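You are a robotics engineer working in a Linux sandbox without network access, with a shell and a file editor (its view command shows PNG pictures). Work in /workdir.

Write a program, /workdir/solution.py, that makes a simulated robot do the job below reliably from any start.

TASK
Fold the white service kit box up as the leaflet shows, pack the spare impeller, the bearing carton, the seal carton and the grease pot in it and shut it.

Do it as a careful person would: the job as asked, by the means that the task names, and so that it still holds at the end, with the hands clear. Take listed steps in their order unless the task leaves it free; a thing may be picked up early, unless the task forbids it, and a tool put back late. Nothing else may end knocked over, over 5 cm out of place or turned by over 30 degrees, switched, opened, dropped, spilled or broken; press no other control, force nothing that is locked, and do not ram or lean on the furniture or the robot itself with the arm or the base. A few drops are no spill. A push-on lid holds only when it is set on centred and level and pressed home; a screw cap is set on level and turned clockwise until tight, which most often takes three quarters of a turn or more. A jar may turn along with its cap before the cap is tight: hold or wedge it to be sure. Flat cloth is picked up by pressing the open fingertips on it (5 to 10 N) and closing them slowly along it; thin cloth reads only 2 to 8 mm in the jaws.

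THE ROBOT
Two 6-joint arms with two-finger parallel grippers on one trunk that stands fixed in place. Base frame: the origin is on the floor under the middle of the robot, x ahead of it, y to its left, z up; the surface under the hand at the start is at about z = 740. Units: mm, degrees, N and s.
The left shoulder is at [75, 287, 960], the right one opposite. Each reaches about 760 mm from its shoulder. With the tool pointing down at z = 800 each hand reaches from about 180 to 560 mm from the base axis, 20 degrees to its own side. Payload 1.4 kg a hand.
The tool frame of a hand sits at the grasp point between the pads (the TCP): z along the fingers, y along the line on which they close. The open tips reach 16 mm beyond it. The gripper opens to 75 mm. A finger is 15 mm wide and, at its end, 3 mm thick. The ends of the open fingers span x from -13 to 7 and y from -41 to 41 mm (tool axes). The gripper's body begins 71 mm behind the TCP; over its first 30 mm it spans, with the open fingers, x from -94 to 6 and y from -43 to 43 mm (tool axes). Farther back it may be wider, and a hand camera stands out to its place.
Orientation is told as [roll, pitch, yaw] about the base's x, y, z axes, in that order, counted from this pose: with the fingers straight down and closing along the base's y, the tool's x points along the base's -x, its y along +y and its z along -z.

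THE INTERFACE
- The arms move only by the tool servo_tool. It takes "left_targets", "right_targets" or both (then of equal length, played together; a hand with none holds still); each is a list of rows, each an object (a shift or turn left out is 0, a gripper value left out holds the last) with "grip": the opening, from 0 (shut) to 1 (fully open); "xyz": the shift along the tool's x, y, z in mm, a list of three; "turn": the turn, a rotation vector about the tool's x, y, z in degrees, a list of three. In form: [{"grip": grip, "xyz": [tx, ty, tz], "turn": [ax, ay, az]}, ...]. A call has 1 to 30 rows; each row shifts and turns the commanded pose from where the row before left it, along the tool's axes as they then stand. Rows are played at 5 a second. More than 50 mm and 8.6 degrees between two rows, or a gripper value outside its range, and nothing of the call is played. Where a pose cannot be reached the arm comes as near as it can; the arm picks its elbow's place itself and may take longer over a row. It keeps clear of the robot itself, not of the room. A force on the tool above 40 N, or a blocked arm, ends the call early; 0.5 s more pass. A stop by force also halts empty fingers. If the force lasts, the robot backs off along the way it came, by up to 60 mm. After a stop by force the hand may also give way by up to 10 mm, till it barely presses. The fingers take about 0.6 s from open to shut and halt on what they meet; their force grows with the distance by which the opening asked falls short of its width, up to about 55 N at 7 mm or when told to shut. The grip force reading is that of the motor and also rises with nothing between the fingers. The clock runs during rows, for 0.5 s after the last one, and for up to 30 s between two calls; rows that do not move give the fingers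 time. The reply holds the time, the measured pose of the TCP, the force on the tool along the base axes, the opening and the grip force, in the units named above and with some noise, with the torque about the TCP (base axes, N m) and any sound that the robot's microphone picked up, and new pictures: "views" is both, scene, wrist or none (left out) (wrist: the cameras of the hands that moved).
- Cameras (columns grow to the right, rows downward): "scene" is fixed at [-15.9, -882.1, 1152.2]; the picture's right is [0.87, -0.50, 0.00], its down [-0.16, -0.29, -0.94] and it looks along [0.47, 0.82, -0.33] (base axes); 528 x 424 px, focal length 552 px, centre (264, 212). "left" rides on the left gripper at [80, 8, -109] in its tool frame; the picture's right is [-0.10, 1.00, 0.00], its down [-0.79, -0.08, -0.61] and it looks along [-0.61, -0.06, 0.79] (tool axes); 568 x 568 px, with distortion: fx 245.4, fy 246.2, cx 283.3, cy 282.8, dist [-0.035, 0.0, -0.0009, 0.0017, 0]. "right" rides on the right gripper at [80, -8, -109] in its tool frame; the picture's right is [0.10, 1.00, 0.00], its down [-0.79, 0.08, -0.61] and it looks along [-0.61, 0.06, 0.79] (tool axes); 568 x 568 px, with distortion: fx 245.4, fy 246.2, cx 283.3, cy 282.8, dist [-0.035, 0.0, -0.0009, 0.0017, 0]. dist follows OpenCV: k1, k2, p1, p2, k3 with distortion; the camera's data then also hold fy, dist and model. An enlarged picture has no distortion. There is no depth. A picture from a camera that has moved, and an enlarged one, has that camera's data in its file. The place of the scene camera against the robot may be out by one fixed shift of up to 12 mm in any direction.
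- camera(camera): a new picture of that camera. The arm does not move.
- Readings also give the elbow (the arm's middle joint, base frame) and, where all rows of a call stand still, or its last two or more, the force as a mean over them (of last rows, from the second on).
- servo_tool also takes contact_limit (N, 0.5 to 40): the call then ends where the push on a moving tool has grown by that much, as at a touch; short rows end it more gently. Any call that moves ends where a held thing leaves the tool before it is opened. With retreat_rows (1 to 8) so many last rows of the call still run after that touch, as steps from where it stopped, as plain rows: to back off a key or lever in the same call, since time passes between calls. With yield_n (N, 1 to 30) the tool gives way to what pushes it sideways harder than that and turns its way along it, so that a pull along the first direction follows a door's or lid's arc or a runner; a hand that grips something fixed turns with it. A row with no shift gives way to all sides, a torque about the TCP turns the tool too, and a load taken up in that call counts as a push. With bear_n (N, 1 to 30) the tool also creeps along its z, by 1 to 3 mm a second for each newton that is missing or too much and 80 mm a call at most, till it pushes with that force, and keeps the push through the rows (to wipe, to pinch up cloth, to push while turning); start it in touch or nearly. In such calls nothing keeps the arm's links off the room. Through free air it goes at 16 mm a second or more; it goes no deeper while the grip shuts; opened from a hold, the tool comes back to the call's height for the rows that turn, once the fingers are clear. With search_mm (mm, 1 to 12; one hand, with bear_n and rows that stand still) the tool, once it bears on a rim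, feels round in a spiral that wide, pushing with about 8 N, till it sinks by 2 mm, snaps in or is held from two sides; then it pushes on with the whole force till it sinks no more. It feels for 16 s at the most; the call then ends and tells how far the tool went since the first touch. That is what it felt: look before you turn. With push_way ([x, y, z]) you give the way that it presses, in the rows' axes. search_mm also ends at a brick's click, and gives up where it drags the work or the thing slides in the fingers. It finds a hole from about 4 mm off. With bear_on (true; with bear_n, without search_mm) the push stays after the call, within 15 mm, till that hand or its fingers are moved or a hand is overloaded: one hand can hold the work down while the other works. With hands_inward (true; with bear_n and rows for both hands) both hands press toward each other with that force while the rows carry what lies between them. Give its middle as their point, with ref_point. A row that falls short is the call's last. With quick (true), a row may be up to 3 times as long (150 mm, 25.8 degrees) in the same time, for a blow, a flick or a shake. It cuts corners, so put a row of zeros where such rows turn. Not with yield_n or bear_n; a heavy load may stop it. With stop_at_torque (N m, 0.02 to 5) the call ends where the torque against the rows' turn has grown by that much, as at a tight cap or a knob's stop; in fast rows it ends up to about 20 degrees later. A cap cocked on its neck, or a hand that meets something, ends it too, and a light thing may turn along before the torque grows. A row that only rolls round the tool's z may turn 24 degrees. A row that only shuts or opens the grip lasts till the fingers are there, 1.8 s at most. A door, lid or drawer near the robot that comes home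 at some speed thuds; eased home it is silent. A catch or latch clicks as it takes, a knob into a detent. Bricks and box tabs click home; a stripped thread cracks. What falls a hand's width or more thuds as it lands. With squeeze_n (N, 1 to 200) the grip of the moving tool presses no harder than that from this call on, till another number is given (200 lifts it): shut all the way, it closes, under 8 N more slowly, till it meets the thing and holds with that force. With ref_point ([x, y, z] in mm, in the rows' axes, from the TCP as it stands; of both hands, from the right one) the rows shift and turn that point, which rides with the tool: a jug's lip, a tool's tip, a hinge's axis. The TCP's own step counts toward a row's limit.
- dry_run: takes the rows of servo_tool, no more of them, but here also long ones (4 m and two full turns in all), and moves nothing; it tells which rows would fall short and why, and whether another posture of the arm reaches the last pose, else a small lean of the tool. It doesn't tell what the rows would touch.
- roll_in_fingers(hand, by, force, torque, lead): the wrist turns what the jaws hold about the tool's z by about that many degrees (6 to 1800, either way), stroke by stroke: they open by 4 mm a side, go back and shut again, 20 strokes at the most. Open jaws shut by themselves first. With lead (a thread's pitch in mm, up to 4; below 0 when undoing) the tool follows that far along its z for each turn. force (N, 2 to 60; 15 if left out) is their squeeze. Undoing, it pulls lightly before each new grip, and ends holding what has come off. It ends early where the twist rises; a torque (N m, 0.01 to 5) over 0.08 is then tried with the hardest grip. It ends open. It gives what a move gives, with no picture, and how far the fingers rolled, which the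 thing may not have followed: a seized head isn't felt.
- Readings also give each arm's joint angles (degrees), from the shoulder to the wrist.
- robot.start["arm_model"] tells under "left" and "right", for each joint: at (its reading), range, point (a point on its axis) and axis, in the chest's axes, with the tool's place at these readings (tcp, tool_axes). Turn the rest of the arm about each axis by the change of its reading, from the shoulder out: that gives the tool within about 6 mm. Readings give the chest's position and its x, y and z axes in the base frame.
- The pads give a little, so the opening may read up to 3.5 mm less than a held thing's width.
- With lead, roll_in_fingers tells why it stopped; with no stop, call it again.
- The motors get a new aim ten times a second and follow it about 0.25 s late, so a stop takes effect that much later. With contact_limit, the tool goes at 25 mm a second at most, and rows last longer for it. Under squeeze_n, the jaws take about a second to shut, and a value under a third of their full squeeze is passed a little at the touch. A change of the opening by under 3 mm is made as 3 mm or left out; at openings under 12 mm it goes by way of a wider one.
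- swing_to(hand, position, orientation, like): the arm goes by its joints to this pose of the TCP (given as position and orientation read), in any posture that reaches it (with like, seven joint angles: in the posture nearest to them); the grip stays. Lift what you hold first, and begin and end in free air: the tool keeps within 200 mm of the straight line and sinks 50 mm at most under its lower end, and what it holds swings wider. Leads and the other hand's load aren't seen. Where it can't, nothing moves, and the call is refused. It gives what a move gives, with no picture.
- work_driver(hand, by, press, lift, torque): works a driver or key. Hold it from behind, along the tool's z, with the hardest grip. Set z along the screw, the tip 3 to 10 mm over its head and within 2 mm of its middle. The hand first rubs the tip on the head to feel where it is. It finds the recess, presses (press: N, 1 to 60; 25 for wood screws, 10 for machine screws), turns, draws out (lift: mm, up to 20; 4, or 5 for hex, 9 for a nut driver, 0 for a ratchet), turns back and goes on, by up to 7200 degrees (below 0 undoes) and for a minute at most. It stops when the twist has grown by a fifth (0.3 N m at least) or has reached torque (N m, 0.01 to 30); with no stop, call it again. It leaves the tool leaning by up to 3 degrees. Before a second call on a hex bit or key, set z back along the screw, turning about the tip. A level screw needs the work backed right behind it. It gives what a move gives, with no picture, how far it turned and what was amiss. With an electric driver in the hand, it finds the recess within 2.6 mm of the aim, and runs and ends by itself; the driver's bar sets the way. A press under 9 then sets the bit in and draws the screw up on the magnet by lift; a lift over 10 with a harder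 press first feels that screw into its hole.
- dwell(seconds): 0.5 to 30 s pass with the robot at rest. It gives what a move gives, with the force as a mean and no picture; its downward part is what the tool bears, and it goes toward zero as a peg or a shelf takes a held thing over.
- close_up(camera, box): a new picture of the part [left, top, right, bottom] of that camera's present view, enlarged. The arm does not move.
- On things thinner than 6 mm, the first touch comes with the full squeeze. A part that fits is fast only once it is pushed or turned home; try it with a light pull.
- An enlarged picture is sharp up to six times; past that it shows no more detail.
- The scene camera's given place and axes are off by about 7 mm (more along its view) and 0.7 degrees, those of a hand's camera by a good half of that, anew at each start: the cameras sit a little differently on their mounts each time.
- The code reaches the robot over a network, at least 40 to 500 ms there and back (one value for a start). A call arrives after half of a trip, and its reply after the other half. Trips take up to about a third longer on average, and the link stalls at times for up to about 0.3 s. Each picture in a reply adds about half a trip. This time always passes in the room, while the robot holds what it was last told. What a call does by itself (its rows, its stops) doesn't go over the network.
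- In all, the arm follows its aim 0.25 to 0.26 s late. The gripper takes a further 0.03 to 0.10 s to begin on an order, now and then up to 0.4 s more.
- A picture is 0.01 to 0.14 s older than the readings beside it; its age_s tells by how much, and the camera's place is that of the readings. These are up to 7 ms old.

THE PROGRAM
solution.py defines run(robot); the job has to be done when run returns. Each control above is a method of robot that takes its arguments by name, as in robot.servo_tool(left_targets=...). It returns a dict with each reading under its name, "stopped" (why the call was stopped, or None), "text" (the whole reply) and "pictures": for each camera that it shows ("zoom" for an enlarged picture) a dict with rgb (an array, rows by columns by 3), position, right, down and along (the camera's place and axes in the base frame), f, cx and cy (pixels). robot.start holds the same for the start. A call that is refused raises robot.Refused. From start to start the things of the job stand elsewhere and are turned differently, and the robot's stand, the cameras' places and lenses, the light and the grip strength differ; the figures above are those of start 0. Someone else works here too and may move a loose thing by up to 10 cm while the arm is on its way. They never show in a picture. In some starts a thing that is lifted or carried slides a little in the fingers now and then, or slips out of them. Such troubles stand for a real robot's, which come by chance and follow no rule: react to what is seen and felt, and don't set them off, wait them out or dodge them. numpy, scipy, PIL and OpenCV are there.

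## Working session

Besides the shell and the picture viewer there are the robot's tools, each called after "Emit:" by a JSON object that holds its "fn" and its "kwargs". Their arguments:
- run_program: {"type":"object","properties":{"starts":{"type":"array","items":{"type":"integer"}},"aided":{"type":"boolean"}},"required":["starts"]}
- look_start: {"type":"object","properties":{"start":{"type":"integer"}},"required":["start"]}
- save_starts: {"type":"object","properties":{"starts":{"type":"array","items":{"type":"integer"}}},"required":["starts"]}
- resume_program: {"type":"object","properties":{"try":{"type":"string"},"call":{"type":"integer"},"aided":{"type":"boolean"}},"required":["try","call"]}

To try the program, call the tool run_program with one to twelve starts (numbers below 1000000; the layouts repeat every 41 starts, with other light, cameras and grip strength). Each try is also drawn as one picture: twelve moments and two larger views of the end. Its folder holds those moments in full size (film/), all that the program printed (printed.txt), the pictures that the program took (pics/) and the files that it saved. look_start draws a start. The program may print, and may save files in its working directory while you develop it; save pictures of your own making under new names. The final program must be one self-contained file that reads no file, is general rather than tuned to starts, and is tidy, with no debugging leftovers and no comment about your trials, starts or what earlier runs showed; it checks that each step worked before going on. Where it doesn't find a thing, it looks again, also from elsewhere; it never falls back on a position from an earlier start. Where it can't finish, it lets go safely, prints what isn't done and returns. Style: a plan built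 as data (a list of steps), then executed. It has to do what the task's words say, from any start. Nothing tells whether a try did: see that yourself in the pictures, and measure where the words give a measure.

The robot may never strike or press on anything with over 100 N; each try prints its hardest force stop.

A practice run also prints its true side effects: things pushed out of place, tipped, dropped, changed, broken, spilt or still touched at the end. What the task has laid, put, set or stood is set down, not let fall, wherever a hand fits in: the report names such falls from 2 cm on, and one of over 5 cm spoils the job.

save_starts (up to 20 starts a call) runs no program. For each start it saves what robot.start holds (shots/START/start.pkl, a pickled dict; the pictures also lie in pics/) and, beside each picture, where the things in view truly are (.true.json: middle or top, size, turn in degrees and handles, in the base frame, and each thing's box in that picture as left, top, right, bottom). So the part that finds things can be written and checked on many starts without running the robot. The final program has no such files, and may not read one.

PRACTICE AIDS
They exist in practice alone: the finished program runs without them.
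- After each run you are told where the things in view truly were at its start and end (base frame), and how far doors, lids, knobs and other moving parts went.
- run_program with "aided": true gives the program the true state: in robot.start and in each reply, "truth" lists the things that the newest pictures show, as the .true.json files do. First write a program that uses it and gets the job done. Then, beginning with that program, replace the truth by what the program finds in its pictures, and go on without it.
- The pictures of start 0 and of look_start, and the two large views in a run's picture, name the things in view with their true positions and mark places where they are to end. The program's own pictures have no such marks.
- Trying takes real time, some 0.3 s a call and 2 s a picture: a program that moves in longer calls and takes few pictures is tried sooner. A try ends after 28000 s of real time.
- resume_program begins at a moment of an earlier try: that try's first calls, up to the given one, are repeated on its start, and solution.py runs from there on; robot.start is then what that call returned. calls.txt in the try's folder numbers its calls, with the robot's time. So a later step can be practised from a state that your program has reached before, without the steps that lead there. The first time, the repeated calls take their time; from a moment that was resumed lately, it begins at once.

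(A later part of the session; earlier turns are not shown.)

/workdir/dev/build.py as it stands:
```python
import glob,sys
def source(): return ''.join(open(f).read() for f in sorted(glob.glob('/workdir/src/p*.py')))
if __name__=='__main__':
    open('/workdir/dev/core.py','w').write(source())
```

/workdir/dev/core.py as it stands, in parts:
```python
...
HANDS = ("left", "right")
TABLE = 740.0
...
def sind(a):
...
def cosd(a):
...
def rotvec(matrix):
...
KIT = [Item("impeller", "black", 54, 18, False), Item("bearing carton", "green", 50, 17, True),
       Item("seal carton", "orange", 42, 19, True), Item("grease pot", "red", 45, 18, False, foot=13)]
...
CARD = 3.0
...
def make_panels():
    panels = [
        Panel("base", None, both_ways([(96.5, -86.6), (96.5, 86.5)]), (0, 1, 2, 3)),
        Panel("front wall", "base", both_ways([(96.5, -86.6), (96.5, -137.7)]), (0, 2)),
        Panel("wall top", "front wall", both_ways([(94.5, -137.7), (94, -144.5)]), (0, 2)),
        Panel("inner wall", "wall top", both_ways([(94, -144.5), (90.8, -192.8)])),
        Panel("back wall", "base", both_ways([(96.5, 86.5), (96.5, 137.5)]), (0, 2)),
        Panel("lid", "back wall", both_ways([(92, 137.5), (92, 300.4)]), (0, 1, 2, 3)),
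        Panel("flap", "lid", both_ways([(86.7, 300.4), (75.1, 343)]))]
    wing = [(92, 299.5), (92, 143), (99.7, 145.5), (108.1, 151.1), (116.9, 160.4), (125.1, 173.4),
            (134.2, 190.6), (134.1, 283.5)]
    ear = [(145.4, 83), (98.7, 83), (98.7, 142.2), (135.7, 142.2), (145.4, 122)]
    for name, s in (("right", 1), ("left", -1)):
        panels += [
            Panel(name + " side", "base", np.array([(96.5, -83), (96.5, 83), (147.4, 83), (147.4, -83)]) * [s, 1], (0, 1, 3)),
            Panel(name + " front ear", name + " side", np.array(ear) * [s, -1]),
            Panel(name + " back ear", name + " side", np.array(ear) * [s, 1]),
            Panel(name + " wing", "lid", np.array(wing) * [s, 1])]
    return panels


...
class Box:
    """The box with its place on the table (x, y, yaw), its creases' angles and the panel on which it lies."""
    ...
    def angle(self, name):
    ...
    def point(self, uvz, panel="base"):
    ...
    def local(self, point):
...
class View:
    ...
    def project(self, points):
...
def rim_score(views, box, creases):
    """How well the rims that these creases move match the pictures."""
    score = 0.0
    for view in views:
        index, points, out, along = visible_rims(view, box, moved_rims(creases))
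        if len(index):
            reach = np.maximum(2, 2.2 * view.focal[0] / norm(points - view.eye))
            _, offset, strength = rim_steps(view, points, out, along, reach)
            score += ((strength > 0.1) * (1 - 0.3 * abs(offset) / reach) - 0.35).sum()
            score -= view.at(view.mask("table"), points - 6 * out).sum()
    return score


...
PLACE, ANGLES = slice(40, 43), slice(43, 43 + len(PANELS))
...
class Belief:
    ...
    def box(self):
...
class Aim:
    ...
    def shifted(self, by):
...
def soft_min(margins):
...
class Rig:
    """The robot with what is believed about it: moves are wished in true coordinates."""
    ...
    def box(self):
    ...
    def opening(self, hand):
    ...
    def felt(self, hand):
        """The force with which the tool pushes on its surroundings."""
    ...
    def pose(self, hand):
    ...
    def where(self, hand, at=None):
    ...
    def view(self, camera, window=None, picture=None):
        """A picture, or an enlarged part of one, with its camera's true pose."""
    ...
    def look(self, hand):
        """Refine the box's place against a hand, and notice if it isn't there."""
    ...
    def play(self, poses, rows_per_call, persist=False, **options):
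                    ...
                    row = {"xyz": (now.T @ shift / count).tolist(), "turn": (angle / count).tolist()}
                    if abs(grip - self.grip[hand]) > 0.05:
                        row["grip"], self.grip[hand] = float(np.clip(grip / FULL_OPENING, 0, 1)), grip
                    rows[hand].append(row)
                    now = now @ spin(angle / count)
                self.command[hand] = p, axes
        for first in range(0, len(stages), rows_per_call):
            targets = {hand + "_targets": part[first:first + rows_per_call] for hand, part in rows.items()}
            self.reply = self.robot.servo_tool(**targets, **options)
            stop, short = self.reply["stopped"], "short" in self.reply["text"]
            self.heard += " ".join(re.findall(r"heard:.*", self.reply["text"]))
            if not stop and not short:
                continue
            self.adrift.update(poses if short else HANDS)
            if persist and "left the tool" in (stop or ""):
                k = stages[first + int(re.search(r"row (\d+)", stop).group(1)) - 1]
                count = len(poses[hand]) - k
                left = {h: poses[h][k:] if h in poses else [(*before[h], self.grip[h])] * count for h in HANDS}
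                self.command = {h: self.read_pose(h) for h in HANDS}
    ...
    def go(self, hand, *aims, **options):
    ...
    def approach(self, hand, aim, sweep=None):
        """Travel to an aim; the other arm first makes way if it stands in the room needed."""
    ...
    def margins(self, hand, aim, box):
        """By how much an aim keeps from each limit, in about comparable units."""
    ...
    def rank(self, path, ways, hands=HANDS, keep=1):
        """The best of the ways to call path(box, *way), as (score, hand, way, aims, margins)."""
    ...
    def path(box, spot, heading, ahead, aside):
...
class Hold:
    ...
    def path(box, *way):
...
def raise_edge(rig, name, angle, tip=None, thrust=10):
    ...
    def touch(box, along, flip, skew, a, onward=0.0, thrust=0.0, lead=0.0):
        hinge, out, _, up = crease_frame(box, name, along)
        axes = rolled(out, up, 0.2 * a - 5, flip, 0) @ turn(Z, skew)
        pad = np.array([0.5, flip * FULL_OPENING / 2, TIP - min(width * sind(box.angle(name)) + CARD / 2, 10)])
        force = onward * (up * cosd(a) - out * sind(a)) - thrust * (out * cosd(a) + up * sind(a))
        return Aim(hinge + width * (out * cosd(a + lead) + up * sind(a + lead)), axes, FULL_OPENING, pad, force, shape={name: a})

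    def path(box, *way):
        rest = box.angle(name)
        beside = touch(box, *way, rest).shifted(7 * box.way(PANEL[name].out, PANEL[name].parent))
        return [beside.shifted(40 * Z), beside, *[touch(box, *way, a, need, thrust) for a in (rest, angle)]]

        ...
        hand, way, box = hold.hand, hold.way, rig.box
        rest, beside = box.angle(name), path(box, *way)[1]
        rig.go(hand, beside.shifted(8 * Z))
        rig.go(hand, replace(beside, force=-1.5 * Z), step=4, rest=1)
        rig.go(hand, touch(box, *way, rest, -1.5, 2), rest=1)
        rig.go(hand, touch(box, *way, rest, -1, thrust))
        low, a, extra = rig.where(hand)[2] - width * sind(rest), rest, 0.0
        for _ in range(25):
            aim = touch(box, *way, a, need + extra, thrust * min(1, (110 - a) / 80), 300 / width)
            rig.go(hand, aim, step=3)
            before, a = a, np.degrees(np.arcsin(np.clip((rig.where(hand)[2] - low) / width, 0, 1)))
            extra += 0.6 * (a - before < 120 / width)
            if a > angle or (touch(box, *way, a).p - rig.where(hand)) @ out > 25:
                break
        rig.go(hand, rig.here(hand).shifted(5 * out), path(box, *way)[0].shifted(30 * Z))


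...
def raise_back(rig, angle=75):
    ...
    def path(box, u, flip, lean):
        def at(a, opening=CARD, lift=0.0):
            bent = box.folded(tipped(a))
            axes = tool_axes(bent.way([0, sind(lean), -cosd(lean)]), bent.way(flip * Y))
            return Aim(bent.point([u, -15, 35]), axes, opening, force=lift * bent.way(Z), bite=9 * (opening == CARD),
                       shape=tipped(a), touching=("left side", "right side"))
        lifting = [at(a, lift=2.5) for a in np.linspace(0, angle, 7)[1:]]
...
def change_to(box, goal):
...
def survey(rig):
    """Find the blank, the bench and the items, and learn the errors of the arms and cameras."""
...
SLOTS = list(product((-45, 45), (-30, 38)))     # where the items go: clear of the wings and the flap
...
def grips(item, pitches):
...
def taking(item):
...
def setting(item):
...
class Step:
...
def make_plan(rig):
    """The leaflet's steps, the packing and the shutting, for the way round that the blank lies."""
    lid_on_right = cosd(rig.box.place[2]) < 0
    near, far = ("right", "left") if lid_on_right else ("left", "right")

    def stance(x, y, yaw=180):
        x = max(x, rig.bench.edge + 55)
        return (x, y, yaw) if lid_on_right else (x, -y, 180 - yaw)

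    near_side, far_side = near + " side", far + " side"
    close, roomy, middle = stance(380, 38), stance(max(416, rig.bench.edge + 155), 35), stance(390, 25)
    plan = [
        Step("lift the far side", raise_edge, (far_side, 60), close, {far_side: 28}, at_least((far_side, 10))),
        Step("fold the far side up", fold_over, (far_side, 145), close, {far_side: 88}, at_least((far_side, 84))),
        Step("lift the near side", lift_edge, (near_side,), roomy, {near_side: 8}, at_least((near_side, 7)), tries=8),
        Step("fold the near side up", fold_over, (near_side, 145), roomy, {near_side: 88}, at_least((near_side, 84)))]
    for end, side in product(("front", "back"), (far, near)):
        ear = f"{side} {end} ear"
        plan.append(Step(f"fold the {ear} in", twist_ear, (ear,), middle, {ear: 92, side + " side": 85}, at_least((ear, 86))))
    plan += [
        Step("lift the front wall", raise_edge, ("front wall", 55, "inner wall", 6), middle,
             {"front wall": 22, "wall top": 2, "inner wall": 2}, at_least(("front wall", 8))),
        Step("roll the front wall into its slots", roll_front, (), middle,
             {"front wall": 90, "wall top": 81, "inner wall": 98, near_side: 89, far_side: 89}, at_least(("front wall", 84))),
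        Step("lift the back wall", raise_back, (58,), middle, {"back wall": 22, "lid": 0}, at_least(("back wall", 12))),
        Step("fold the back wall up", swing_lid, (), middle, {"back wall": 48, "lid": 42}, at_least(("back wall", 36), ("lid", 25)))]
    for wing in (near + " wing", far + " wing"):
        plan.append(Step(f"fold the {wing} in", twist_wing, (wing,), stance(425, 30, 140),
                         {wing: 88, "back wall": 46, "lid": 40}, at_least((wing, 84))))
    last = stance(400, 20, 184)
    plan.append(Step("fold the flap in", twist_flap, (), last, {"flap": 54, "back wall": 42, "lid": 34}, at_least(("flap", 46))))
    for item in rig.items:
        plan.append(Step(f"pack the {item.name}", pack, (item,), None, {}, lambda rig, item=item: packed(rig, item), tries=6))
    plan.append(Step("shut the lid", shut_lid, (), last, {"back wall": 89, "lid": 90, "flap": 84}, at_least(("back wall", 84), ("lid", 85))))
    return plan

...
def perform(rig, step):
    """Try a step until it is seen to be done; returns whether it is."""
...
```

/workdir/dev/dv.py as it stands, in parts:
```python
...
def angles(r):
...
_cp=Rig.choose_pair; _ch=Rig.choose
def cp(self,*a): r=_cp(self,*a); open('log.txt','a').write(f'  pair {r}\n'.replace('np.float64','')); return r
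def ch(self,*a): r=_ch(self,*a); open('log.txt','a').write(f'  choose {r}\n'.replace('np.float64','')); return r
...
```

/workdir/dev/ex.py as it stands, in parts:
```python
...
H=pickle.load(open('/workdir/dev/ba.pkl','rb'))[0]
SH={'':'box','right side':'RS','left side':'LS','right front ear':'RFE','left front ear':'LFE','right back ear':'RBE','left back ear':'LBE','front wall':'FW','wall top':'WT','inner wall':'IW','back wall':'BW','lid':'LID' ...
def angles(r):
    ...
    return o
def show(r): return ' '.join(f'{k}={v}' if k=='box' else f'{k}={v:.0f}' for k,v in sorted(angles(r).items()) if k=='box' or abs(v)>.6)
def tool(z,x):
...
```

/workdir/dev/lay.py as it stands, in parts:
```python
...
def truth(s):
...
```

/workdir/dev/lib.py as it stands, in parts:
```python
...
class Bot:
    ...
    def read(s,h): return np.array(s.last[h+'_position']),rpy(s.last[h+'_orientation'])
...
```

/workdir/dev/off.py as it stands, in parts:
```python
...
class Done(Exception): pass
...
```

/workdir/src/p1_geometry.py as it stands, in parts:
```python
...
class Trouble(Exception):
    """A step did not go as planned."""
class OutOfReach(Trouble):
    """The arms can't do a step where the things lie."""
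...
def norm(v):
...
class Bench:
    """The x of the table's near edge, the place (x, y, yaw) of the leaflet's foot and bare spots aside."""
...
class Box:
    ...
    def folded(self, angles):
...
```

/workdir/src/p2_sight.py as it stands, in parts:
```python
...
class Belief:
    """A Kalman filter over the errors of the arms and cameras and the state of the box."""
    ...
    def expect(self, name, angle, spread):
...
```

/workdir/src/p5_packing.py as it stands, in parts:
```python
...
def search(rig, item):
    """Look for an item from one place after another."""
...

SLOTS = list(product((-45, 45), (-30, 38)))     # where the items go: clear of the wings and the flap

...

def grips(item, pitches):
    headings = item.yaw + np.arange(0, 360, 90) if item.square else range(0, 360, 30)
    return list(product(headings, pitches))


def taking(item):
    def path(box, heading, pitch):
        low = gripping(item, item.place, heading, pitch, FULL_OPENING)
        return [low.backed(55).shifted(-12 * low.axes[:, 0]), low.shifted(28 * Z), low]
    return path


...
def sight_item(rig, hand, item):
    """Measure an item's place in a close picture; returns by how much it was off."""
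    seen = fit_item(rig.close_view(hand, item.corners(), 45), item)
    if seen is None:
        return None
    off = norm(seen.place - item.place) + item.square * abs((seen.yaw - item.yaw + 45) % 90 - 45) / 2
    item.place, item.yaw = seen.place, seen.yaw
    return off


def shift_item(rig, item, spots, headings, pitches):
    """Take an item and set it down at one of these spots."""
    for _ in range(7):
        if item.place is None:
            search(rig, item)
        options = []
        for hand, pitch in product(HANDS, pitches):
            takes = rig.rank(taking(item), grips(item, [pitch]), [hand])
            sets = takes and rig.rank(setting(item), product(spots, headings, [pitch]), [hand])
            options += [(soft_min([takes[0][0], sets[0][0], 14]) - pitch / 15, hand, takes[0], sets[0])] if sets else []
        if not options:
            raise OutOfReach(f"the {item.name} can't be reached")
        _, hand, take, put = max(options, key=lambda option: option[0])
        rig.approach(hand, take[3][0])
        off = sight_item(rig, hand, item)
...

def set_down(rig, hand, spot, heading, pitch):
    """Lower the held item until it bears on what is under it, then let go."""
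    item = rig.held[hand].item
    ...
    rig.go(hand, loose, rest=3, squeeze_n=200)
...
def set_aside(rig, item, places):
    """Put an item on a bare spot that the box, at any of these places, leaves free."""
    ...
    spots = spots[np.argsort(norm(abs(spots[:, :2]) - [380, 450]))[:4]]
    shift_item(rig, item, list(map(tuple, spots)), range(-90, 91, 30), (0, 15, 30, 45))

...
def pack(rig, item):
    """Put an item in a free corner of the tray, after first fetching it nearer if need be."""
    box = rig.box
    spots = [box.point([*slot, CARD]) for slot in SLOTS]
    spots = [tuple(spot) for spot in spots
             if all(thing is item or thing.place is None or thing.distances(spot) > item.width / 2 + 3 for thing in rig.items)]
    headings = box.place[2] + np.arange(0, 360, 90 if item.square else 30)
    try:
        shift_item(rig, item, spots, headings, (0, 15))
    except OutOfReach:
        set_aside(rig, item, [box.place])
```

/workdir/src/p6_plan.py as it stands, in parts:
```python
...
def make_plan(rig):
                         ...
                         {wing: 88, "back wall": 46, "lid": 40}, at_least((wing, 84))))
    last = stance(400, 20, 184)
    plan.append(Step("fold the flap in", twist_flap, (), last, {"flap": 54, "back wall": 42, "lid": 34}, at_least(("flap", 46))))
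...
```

```bash
cd /workdir/dev; cat > off2.py <<'E'
from off import *
def mk(edge=187,leaf=(720,0,0),place=(400,0,180),cls=OffRig):
    rig=mk.base.get(cls) or mk.base.setdefault(cls,cls(FakeRobot)); rig=copy(rig); rig.belief=Belief(); rig.items=deepcopy(KIT)
    rig.bench=Bench(edge,np.array(leaf,float)); rig.belief.x[PLACE]=place; return rig
mk.base={}
def walk(rig):
    for st in make_plan(rig):
        yield st
        for k,v in st.likely.items(): rig.belief.expect(k,v,1)
def pr(rig,st,place):
    r=copy(rig); r.belief=deepcopy(rig.belief); r.belief.x[PLACE]=place
    try: st.action(r,*st.arguments)
    except Done as d: return d.args[0]
def br(r):
    if r is None: return 'X'.ljust(8)
    k=min(r[3],key=r[3].get); return f'{r[1][0]}{r[3][k]:.0f}{k[:4]}'.ljust(8)
if __name__=='__main__':
    rig=mk(); part=int(sys.argv[1])
    for i,st in enumerate(walk(rig)):
        if st.stance is None or i%2!=part: continue
        t0=time.time(); print(i,st.name[:24].ljust(24),*[br(pr(rig,st,np.add(st.stance,(dx,0,0)))) for dx in (-40,-20,0,20,40,75)],st.stance[0],f'{(time.time()-t0)/6:.0f}s',flush=True)
E
(timeout 560 python3 off2.py 0 > /tmp/a.txt 2>&1 & timeout 560 python3 off2.py 1 > /tmp/b.txt 2>&1; wait); cat /tmp/a.txt /tmp/b.txt | sort -n
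```

```text
0 lift the far side        X        X        X        X        X        X        380 0s
1 fold the far side up     r8Hlag   r7gap    r2twis   r2twis   l1Hlag   l1card   380 5s
2 lift the near side       r15load  l14load  l12load  l12load  l12load  l11load  416 0s
3 fold the near side up    X        X        r7gap    r4twis   r4twis   r4twis   416 5s
4 fold the left front ear  l24join  l20join  l20join  l15join  l3join   X        390 1s
5 fold the right front ear l20gap   l22gap   l15join  l17join  l19join  l22join  390 2s
6 fold the left back ear i r18join  r13join  r8join   X        X        X        390 1s
7 fold the right back ear  r14join  r16join  r17join  r13join  r11join  r14join  390 4s
8 lift the front wall      l17gap   l17gap   l17gap   l17gap   l16gap   l16gap   390 2s
9 roll the front wall into l5body   l9Hlag   l7Hlag   l5Hlag   l3Hlag   l3Hlag   390 1s
10 lift the back wall       l12gap   l11gap   l11gap   l11gap   l11gap   l8join   390 1s
11 fold the back wall up    r8Hlag   r7Hlag   r7Hcar   r7Hcar   r7Hcar   r5Hcar   390 1s
12 fold the right wing in   r6join   r9card   r9card   r9card   r8join   r6join   425 2s
13 fold the left wing in    r9card   r9card   r9card   r7join   r3join   X        425 1s
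14 fold the flap in         r7join   r7join   r8join   r7join   r7join   r7join   400 3s
19 shut the lid             r16lag   r15lag   r14lag   r12lag   r11lag   r8lag    400 1s
```

```bash
cd /workdir/dev; cat >> off2.py <<'E'
class Dg(OffRig):
    def one(s,path,ways,hands):
        out=[]
        for hand in hands:
            best=None
            for w in ways:
                aims=path(s.box,*w); least={}
                for i,a in enumerate(aims):
                    for k,v in s.margins(hand,a,s.box.folded(a.shape)).items():
                        if v<least.get(k,(99,))[0]: least[k]=(round(v),i)
                sc=soft_min(v[0] for v in least.values())
                if best is None or sc>best[0]: best=(round(sc),hand[0],w,{k:v for k,v in least.items() if v[0]<10})
            out.append(best)
        return out
    def choose(s,path,ways,hands=HANDS): raise Done(s.one(path,list(ways),hands))
    def choose_pair(s,path,ways,helping,helps,m): raise Done(s.one(path,list(ways),HANDS)+['H']+s.one(helping,list(helps)[::3],HANDS))
def dg(place,angles,f,*a,**k):
    rig=mk(place=place,cls=Dg,**k)
    for n,v in angles.items(): rig.belief.expect(n,v,1)
    try: f(rig,*a)
    except Done as d: print(place,str(d.args[0]).replace('np.float64',''))
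def pb(place,angles,f,*a,**k):
    rig=mk(place=place,**k)
    for n,v in angles.items(): rig.belief.expect(n,v,1)
    try: f(rig,*a)
    except Done as d: return d.args[0]
E
python3 - <<'E'
import re
s=open('off2.py').read(); a=s.index("if __name__"); b=s.index("class Dg"); open('off2.py','w').write(s[:a]+s[b:]+s[a:b])
E
cat > u9.py <<'E'
from off2 import *
for pl in ((380,38,180),(350,38,180),(360,100,180),(360,-40,180)): dg(pl,{},raise_edge,'left side',60)
for th in (9,8,7): print(th,*[br(pb((x,38,180),{},raise_edge,'left side',60,None,th)) for x in (340,360,380,400)])
E
python3 u9.py; grep -n "raise_edg" ../runs/036_start0/log.txt | head -24 | cut -c1-110;  grep pair ../runs/036_start0/log.txt | head -3
```

```text
(380, 38, 180) [(-2, 'l', ((0.0), -1, 0), {'joints': (-1, 3)}), (-4, 'r', ((49.799999999998064), 1, 0), {'joints': (-4, 3)}), 'H', (15, 'l', (((33.49999999999491), (-59.99999999999765)), 135, 0.1, -0.4), {}), (10, 'r', (((33.49999999999491), (59.99999999999765)), 270, -0.2, 0.4), {})]
(350, 38, 180) [(-3, 'l', ((-49.79999999999804), 1, -12), {'joints': (7, 2), 'lag': (-1, 3)}), (-6, 'r', ((49.799999999998064), 1, 0), {'joints': (-6, 3)}), 'H', (16, 'l', (((33.49999999999491), (-59.99999999999765)), 135, 0.1, -0.4), {}), (13, 'r', (((33.49999999999491), (59.99999999999765)), 270, -0.2, 0.4), {})]
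(360, 100, 180) [(-2, 'l', ((49.799999999998064), -1, 0), {'joints': (-1, 3)}), (-12, 'r', ((-49.79999999999804), 1, -12), {'joints': (-12, 3)}), 'H', (20, 'l', (((33.49999999999491), (-59.99999999999765)), 135, 0.1, -0.4), {}), (6, 'r', (((33.49999999999491), (59.99999999999765)), 270, -0.2, 0.4), {'lag': (8, 0)})]
(360, -40, 180) [(-6, 'l', ((-49.79999999999804), -1, 0), {'joints': (-6, 3)}), (-4, 'r', ((49.799999999998064), -1, 12), {'joints': (4, 2), 'lag': (-1, 3)}), 'H', (9, 'l', (((33.49999999999491), (-59.99999999999765)), 90, 0.4, 0), {}), (17, 'r', (((33.49999999999491), (59.99999999999765)), 270, -0.2, 0.4), {})]
9 l0Hlag   X        X        X       
8 l4gap    l3gap    X        X       
7 l2lag    l2lag    l1lag    l1lag   
12:66 raise_edg l@-155,-52,8 e-1,-3,-2 r0,0,1 F-1,0,0 w74/0
13:67 raise_edg l@-154,-53,-1 e0,-3,-3 r0,0,1 F0,0,-7 w74/0
14:68 raise_edg l@-149,-54,-1 e-2,-4,-2 r0,0,1 F5,0,0 w75/1
15:69 raise_edg l@-152,-53,0 e-5,-3,-1 r0,1,1 F13,-1,-1 w75/2
16:70 raise_edg l@-150,-54,12 e-3,-5,6 r0,1,1 F9,1,4 w75/2 LS=15
17:71 raise_edg l@-146,-54,22 e-1,-5,3 r0,0,1 F12,0,2 w75/2 LS=26
18:72 raise_edg l@-139,-54,34 e2,-5,7 r1,-1,1 F12,1,-2 w75/2 LS=41
19:73 raise_edg l@-126,-54,44 e5,-4,5 r0,-1,0 F9,0,-5 w75/3 LS=59
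20:74 raise_edg l@-110,-54,51 e8,-4,3 r0,-2,0 F7,0,-4 w75/2 LS=78
21:75 raise_edg l@-158,-47,72 e-4,2,1 r1,1,0 F-4,1,0 w74/0 LS=38
  pair ('left', ((50, -120), 90, -0.2, -0.4), ((50, 160), 270, -0.2, 0.4))
  pair ('left', ((-49.79999999999804), -1, 12), (((33.49999999999491), (0.0)), 315, 0.4, 0))
  pair ('right', ((49.799999999998064), -1, -25, (7.779015022364199), 20), (((-6.500000000003524), (-29.999999999998824)), 180, 0.4, -0.8))
```

```bash
cd /workdir; python3 - <<'E'
def sub(s,a,b):
    assert s.count(a)>=1,a
    return s.replace(a,b,1)
p='/workdir/src/p4_folding.py'; s=open(p).read()
s=sub(s,"force = onward * (up * cosd(a) - out * sind(a)) - thrust * (out * cosd(a) + up * sind(a))","force = onward * (up * cosd(a) - out * sind(a)) - thrust * min(1, (100 - a) / 85) * (out * cosd(a) + up * sind(a))")
s=sub(s,"for a in (rest, angle)]]","for a in (rest, 15, angle)]]")
s=sub(s,"need + extra, thrust * min(1, (110 - a) / 80), 300 / width)","need + extra, thrust, 300 / width)")
open(p,'w').write(s)
p='/workdir/src/p6_plan.py'; s=open(p).read()
s=sub(s,"(far_side, 60), close, {far_side: 28}","(far_side, 42), close, {far_side: 24}")
s=sub(s,'("front wall", 55, "inner wall", 6)','("front wall", 50, "inner wall", 6)')
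s=sub(s,"stance(380, 38), stance(max(416,","stance(372, 38), stance(max(420,")
s=sub(s,"stance(390, 25)","stance(385, 25)")
s=sub(s,"rig.bench.edge + 55","rig.bench.edge + 45")
s=sub(s,"stance(425, 30, 140)","stance(415, 30, 140)")
open(p,'w').write(s)
E
python3 dev/build.py; cd dev; cp dv.py dv_old.py; cat > dv.py <<'E'
"""development helpers: counting robot, checkpoints, truth printing, overlays"""
import sys,pickle,os,time,traceback; sys.path.insert(0,'/workdir/dev')
from core import *
import core
np.set_printoptions(precision=1,suppress=True,linewidth=170)
SH={'':'box','right side':'RS','left side':'LS','right front ear':'RFE','left front ear':'LFE','right back ear':'RBE','left back ear':'LBE','front wall':'FW','wall top':'WT','inner wall':'IW','back wall':'BW','lid':'LID','lid flap':'FL','right lid wing':'RW','left lid wing':'LW'}
PN={'RS':'right side','LS':'left side','RFE':'right front ear','LFE':'left front ear','RBE':'right back ear','LBE':'left back ear','FW':'front wall','WT':'wall top','IW':'inner wall','BW':'back wall','LID':'lid','FL':'flap','RW':'right wing','LW':'left wing'}
AB={v:k for k,v in PN.items()}
def angles(r):
    o={}
    for t in r.get('truth',[]):
        n=t['name'][22:]
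        if t['name'].startswith('white') and n in SH: o[SH[n]]=t['now'] if 'now' in t else (*t['centre'],t['yaw'],t['tilt'])
    return o
def things(r): return {i.name:(*t['centre'],t['yaw'],t['tilt']) for t in r.get('truth',[]) for i in KIT if t['name'].endswith(i.name) and not t['name'].startswith('goal') and 'centre' in t}
def log(*a): open('log.txt','a').write(' '.join(map(str,a)).replace('np.float64','')+'\n')
f0=lambda v:','.join(f'{c:.0f}' for c in v).replace('-0,','0,')
class Count:
    def __init__(s,robot,n=0): s._r=robot; s.n=n; s.start=robot.start; s.Refused=robot.Refused; s.last=robot.start; s.true=angles(robot.start); s.things=things(robot.start)
    def __getattr__(s,k):
        f=getattr(s._r,k)
        def g(**kw):
            s.n+=1; r=f(**kw); s.last=r
            if r.get('pictures'): s.true.update(angles(r)); s.things.update(things(r))
            if r.get('stopped') or (k=='servo_tool' and 'short' in r['text']): log('ODD',s.n,r.get('stopped'),[l for l in r['text'].split('\n') if 'short' in l])
            snd=re.findall('heard:.*',r.get('text',''))
            if snd: log('SOUND',s.n,snd)
            return r
        return g
def small(v):
    v=copy(v); v.rgb=v.rgb.astype(np.uint8); v.masks={}; v.__dict__.pop('red',None); return v
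def big(v): v.rgb=v.rgb.astype(np.float32); return v
def save(rig,name):
    d={k:v for k,v in rig.__dict__.items() if k!='robot'}; d['reply']={k:v for k,v in rig.reply.items() if k!='pictures'}
    d['first']={k:small(v) for k,v in rig.first.items()}
    for v in d['first'].values(): v.rgb=v.arms=None
    os.makedirs('ck',exist_ok=True); pickle.dump((rig.robot.n,d,rig.robot.true),open(f'ck/{rig.robot.n}.pkl','wb'))
def load(robot,run,call):
    import glob
    n,d,true=pickle.load(open(glob.glob(f'/workdir/runs/{run}*/ck/{call}.pkl')[0],'rb')); rig=Rig.__new__(Rig); rig.__dict__=d; rig.robot=Count(robot,n); rig.robot.true={**true,**rig.robot.true}
    return rig
def snap(rig,c=(0,0,30),half=60):
    u=rig.first['scene'].project(rig.box.point(c)); x0=np.clip(u[0]-half*1.245,0,528-2.49*half); y0=np.clip(u[1]-half,0,424-2*half)
    rig.robot.close_up(camera='scene',box=[int(x0),int(y0),int(x0+2.49*half),int(y0+2*half)])
def overlay(view,name):
    im=cv2.resize(np.clip(view.rgb[...,::-1],0,255).astype(np.uint8),None,fx=1.25,fy=1.25)
    if hasattr(view,'marks'):
        for u,g in zip(view.project(view.marks[0]),view.marks[1]): cv2.circle(im,tuple(int(c*1.25+.6) for c in u),1,(0,200,0) if g else (0,0,255),-1)
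    if name: os.makedirs('fit',exist_ok=True); cv2.imwrite(f'fit/{name}.jpg',im)
    return im
RIG=[None]; LAST={}; CHEAT=[False]
def install():
  _see=Belief.see_box
  def see(self,view,unsure=()):
    r=_see(self,view,unsure)
    if not unsure and RIG[0]: overlay(view,f'{RIG[0].robot.n:04d}_{view.source[0]}_{int(100*(r or 0))}')
    return r
  Belief.see_box=see
  _play=Rig.play
  def play(self,poses,rows_per_call,*pa,**o):
    try: _play(self,poses,rows_per_call,*pa,**o)
    finally:
        B=self.box; s=f'{self.robot.n} {sys._getframe(3 if sys._getframe(2).f_code.co_name=="go" else 2).f_code.co_name[:9]}'
        for h in poses:
            a=self.aim[h]; p,R=self.pose(h)
            s+=f' {h[0]}@{f0(B.local(self.where(h)))} e{f0(B.axes.T@(self.where(h)-a.p))} r{f0(B.axes.T@rotvec(R@a.axes.T))} F{f0(B.axes.T@self.felt(h))} w{self.opening(h):.0f}/{self.reply[h+"_finger_force"]:.0f}'
        for k,v in angles(self.robot.last).items():
            if k=='box':
                if k not in LAST or max(abs(np.subtract(v,LAST[k])))>1.5: s+=f' box{f0(v)}'; LAST[k]=v
            elif abs(v-LAST.get(k,0))>1.2: s+=f' {k}={v:.0f}'; LAST[k]=v
        for k,v in things(self.robot.last).items():
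            if k in LAST and max(abs(np.subtract(v,LAST[k])))>3: s+=f' {k[:3]}{f0(v)}'
            LAST[k]=v
        log(s)
  Rig.play=play
  _cp=Rig.choose_pair; _ch=Rig.choose
  def rnd(r): return re.sub(r'(\d\.\d)\d+',r'\1',str(r))
  def cp(self,*a): r=_cp(self,*a); self.rehearsing or log('  pair',rnd(r)); return r
  def ch(self,*a): r=_ch(self,*a); self.rehearsing or log('  choose',rnd(r)); return r
  Rig.choose_pair=cp; Rig.choose=ch
  _fb=core.fit_box
  def fb(belief,views,before,unsure):
    rig=RIG[0]; os.makedirs('obs',exist_ok=True); pickle.dump((belief,[small(v) for v in views],before,unsure,dict(rig.robot.true)),open(f'obs/{rig.robot.n:04d}.pkl','wb'))
    r=_fb(belief,views,before,unsure); rig.share=r[0]; return r
  core.fit_box=fb
  _in=core.inspect
  def ins(rig,likely):
    try: _in(rig,likely)
    finally:
        B=rig.box; T=rig.robot.true; o=[]; bad=False
        for k,v in sorted(T.items()):
            if k=='box': o.append('@'+f0((v[0],v[1],v[3]))+' d'+f0(change_to(Box((v[0],v[1],v[3]),B.angles),B.place))+(f' tilt{v[4]}' if v[4] else '')); continue
            b=B.angle(PN[k])
            if PN[k] in likely or abs(b-v)>4: o.append(f'{k}={v:.0f}'+(f'/{b:.0f}' if abs(b-v)>2 else ''))
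            if CHEAT[0] and abs(b-v)>4: rig.belief.expect(PN[k],v,1)
        if 'box' not in T or not rig.robot.last.get('truth'): o=['@'+f0(B.place)]+[f'{AB[k]}~{B.angle(k):.0f}' for k in likely]
        log('SEEN',rig.robot.n,f't{rig.reply["time"]:.0f} s{getattr(rig,"share",0):.2f}',*o)
    save(rig,'')
  core.inspect=ins
  _pf=core.perform
  def pf(rig,step): log('STEP',rig.robot.n,step.name); return _pf(rig,step)
  core.perform=pf
  _si=core.sight_item
  def si(rig,hand,item):
    r=_si(rig,hand,item); t=rig.robot.things.get(item.name)
    log('ITEM',rig.robot.n,item.name[:4],hand[0],'none' if r is None else f'off{r:.0f}','@'+f0(item.place),t and f'd{f0(item.place[:2]-t[:2])} y{(item.yaw-t[3]+45)%90-45:.0f} tilt{t[4]}'); return r
  core.sight_item=si
  _fi=core.fit_item
  def fi(view,item):
    os.makedirs('obs',exist_ok=True); pickle.dump((small(view),item,RIG[0].robot.things.get(item.name)),open(f'obs/item{RIG[0].robot.n:04d}.pkl','wb')); return _fi(view,item)
  core.fit_item=fi
  core.print=lambda *a: log('SAYS',RIG[0].robot.n,*a)
def begin(robot):
    install(); rig=RIG[0]=Rig(Count(robot)); survey(rig); T=rig.robot.things; b=rig.robot.true.get('box')
    log('SURVEY',rig.robot.n,f't{rig.reply["time"]:.0f}',int(rig.bench.edge),f0(rig.bench.leaflet),b and 'd'+f0(change_to(Box((b[0],b[1],b[3]),rig.box.angles),rig.box.place)),*[i.name[:3]+('-' if i.place is None else f0(i.place[:2]-T[i.name][:2]) if i.name in T else '?') for i in rig.items])
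    save(rig,''); return rig
def resume(robot,run,call):
    install(); rig=RIG[0]=load(robot,run,call); return rig
def carry_on(rig,first=0,last=99):
    plan=core.make_plan(rig)
    try:
        for k,st in enumerate(plan):
            if first<=k<=last and not core.perform(rig,st): log('FAILED',k,st.name); return False
    except Exception: log('CRASH',traceback.format_exc()); return False
    log('END',rig.robot.n,rig.reply['time']); return True
def filming(rig,fn,where,half=40):
    old=Rig.play
    def p(self,poses,*a,**k):
        old(self,poses,*a,**k)
        if fn in (sys._getframe(3).f_code.co_name,sys._getframe(2).f_code.co_name): snap(self,where(self),half)
    Rig.play=p
E
cat > sm <<'E'
#!/bin/bash
# usage: sm run-prefix : summary lines of logs
for d in /workdir/runs/$1*; do echo "== $(basename $d)"; grep -E "^(SEEN|SAYS|ITEM|SURVEY|FAILED|CRASH|END|ODD|SOUND|STEP|[A-Za-z]*Error)" $d/log.txt | sed -E 's/^STEP [0-9]+ /#/; s/^SEEN //; s/ the / /g' | cut -c1-${2:-150} | awk '/^#/{printf "%s: ", substr($0,2,22); next}{print}'; done
E
chmod +x sm; cat > u9.py <<'E'
from off2 import *
print(*[br(pb((x,38,180),{},raise_edge,'left side',42)) for x in (340,360,380,400)])
# packing
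rig=mk(place=(400,20,184),cls=Rig)
for st in walk(rig):
    if st.action is pack: break
for it in rig.items[:3]:
  for h in HANDS:
    print(it.name,h,*[br(next(iter([(b[0],b[1],b[2],b[4]) for b in rig.rank(setting(it),product([tuple(rig.box.point([*s,CARD]))],184+np.arange(0,360,90 if it.square else 30),[p]),[h])]),None)) for p in (0,15) for s in SLOTS])
for s,p in ((0,(639,179)),(7,(685,239)),(24,(669,-517)),(12,(706,-292)),(5,(235,-425)),(34,(214,363)),(0,(380,450))):
  for it in rig.items[:2]:
    it.place=np.array([*p,740.]); it.yaw=40
    print(p,it.name[:3],*[br(next(iter([(b[0],b[1],b[2],b[4]) for b in rig.rank(taking(it),grips(it,[pt]))]),None)) for pt in (0,15,30,45)]); it.place=None
E
python3 u9.py
```

```text
l4lag    r2lag    l2lag    l1lag   
impeller left l21thin  X        l21thin  l17thin  l18thin  X        l18thin  l14thin 
impeller right X        r5join   r19thin  r17thin  r8card   X        r15thin  r14thin 
bearing carton left l13thin  X        l13thin  l5card   l14thin  X        l14thin  l1card  
bearing carton right X        r9card   r9card   r9card   r11card  X        r12card  r1card  
seal carton left l17thin  X        l17thin  l11card  l18thin  l7card   l18thin  l9card  
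seal carton right X        r9card   r15thin  r11card  r11card  r7card   r16thin  r9card  
(639, 179) imp X        X        l23join  l40load 
(639, 179) bea X        X        l7join   l29leaf 
(685, 239) imp X        X        X        l29leaf 
(685, 239) bea X        X        X        l10join 
(669, -517) imp X        X        X        r29join 
(669, -517) bea X        X        X        r15join 
(706, -292) imp X        X        X        r18leaf 
(706, -292) bea X        X        X        X       
(235, -425) imp r6body   r6body   r6body   r6body  
(235, -425) bea X        X        X        X       
(214, 363) imp X        X        X        X       
(214, 363) bea X        X        X        X       
(380, 450) imp l40load  l40load  l40load  l35join 
(380, 450) bea l40load  l40load  l39join  l20join 
```

```bash
cd /workdir; python3 - <<'E'
def sub(s,a,b):
    assert s.count(a)>=1,a
    return s.replace(a,b,1)
p='/workdir/src/p5_packing.py'; s=open(p).read()
s=sub(s,"SLOTS = list(product((-45, 45), (-30, 38)))","SLOTS = list(product((-44, 44), (-32, 30)))")
a=s.index('def grips('); b=s.index('def taking(')
s=s[:a]+s[b:]
a=s.index('def shift_item('); b=s.index('def set_down(')
s=s[:a]+'''def plan_shift(rig, item, spots, headings, pitches):
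    """The hand, and its ways to take an item and to set it down; a carton is best taken square on."""
    options = []
    for skews in ((0,), (-12, 12), (-24, 24)) if item.square else ((-30, 0, 30),):
        grips = [item.yaw + quarter + skew for quarter in range(0, 360, 90) for skew in skews]
        for hand, pitch in product(HANDS, pitches):
            takes = rig.rank(taking(item), product(grips, [pitch]), [hand])
            sets = takes and rig.rank(setting(item), product(spots, headings, [pitch]), [hand])
            if sets:
                score = soft_min([takes[0][0], sets[0][0], 14]) - abs(pitch) / 15 - item.square * skews[-1] / 3
                options.append((score, hand, takes[0][2], sets[0][2]))
    if not options:
        raise OutOfReach(f"the {item.name} can't be reached")
    return max(options, key=lambda option: option[0])[1:]


def shift_item(rig, item, spots, headings, pitches):
    """Take an item and set it down at one of these spots."""
    for _ in range(7):
        if item.place is None:
            search(rig, item)
        hand, (heading, pitch), (spot, *way) = plan_shift(rig, item, spots, headings, pitches)
        rig.approach(hand, taking(item)(rig.box, heading, pitch)[0])
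        yaw, off = item.yaw, sight_item(rig, hand, item)
        if off is None:
            item.place = None
        elif off < 9:
            break
    else:
        raise Trouble(f"the {item.name} can't be made out")
    _, over, low = taking(item)(rig.box, heading + item.yaw - yaw, pitch)
    rig.go(hand, over, step=15, rest=1)
    rig.go(hand, low.shifted(4 * Z), replace(low, force=-1.5 * Z), step=6, rest=1)
    if rig.where(hand)[2] > low.p[2] + 8:
        raise Trouble(f"a finger landed on the {item.name}")
    rig.held[hand] = held = replace(low, opening=item.width, bite=12)
    rig.go(hand, held, rest=5, squeeze_n=20)
    rig.go(hand, held.shifted(40 * Z), step=10, rest=1)
    if abs(rig.opening(hand) - item.width) > 8:
        raise Trouble(f"the {item.name} is not in the fingers")
    box, spot = rig.box, np.array(spot)
    rig.approach(hand, setting(item)(box, spot, *way)[0])
    if spot[2] > TABLE + 1:
        rig.look(hand)
        spot = rig.box.point(box.local(spot))
    set_down(rig, hand, spot, *way)


'''+s[b:]
s=sub(s,'''    off = norm(seen.place - item.place) + item.square * abs((seen.yaw - item.yaw + 45) % 90 - 45) / 2
    item.place, item.yaw = seen.place, seen.yaw
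    return off
''','''    shift, turned = seen.place - item.place, item.square * ((seen.yaw - item.yaw + 45) % 90 - 45)
    item.place, item.yaw = seen.place, item.yaw + turned
    return norm(shift) + abs(turned) / 2
''')
s=sub(s,"range(-90, 91, 30), (0, 15, 30, 45))","range(-90, 91, 30), (-18, 0, 15, 30, 45))")
s=sub(s,'''    headings = box.place[2] + np.arange(0, 360, 90 if item.square else 30)
    try:
        shift_item(rig, item, spots, headings, (0, 15))
    except OutOfReach:
        set_aside(rig, item, [box.place])
''','''    own_row = [spot for spot in spots if (spot[1] - box.origin[1]) * item.place[1] > 0]
    for choice in (own_row, spots):
        with suppress(OutOfReach):
            return shift_item(rig, item, choice, box.place[2] + np.arange(0, 360, 90 if item.square else 30), (0, 15))
    set_aside(rig, item, [box.place])
''')
s=sub(s,'''    box = rig.box
    spots = [box.point''','''    if item.place is None:
        search(rig, item)
    box = rig.box
    spots = [box.point''')
open(p,'w').write(s)
p='/workdir/src/p6_plan.py'; s=open(p).read()
s=sub(s,"last = stance(400, 20, 184)","last = stance(382, 20, 184)")
open(p,'w').write(s)
E
python3 dev/build.py; cd dev; cat > u9.py <<'E'
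from off2 import *
from lay import truth
B={**pickle.load(open('bench0.pkl','rb')),**pickle.load(open('bench1.pkl','rb'))}
if sys.argv[1]=='0':
  rig=mk(place=(382,20,184),cls=Rig)
  for st in walk(rig):
    if st.action is pack: break
  for it in rig.items[:3]:
   for h in HANDS:
    print(it.name,h,*[br(next(iter([(b[0],b[1],b[2],b[4]) for b in rig.rank(setting(it),product([tuple(rig.box.point([*s,CARD]))],184+np.arange(0,360,90 if it.square else 30),[p]),[h])]),None)) for p in (0,15) for s in SLOTS])
for s in range(int(sys.argv[1]),40,2):
    T=truth(s); b=T['white service kit box']; rig=mk(B[s].edge,B[s].leaflet,(*b['centre'][:2],b['yaw']),Rig)
    for it in rig.items:
        t=[t for n,t in T.items() if it.name in n and not n.startswith('goal')][0]; it.place=np.array([*t['centre'][:2],740.]); it.yaw=t['yaw']
    for it in rig.items:
        try:
            h,tk,pt=plan_shift(rig,it,[(380,np.sign(it.place[1])*y,740) for y in (450,520)]+[(460,np.sign(it.place[1])*450,740)],range(-90,91,30),(-18,0,15,30,45))
            m=rig.rank(taking(it),[tk],[h])[0][4]; sk=(tk[0]-it.yaw+45)%90-45
            if min(m.values())<6 or it.square and abs(sk)>1: print(s,it.name[:3],it.place[:2],h,'skew',round(sk)*it.square,'pitch',tk[1],br((0,h,0,m)))
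        except OutOfReach: print(s,it.name[:3],it.place[:2],'XXX')
E
(python3 u9.py 0 > /tmp/a.txt 2>&1 &  python3 u9.py 1 > /tmp/b.txt 2>&1; wait); cat /tmp/a.txt /tmp/b.txt
```

```text
impeller left l22thin  l4card   l22thin  l24thin  l19thin  l11card  l19thin  l20thin 
impeller right X        r8join   r16join  r24thin  r4card   r11card  r13thin  r20thin 
bearing carton left l14thin  X        l14thin  l16thin  l15thin  l12thin  l15thin  l15thin 
bearing carton right X        r14thin  r5card   r16thin  r8card   r12thin  r8card   r15thin 
seal carton left l18thin  X        l18thin  l19thin  l19thin  l12thin  l19thin  l19thin 
seal carton right X        r16join  r13thin  r19thin  r12thin  r12thin  r14thin  r19thin 
17 sea [ 783. -175.] XXX
```

```bash
cd /workdir; cat > solution.py <<'E'
import sys; sys.path.insert(0,'/workdir/dev')
from dv import *
def run(robot):
    CHEAT[0]=True
    carry_on(begin(robot),0,3)
E
```

```text
(no output)
```

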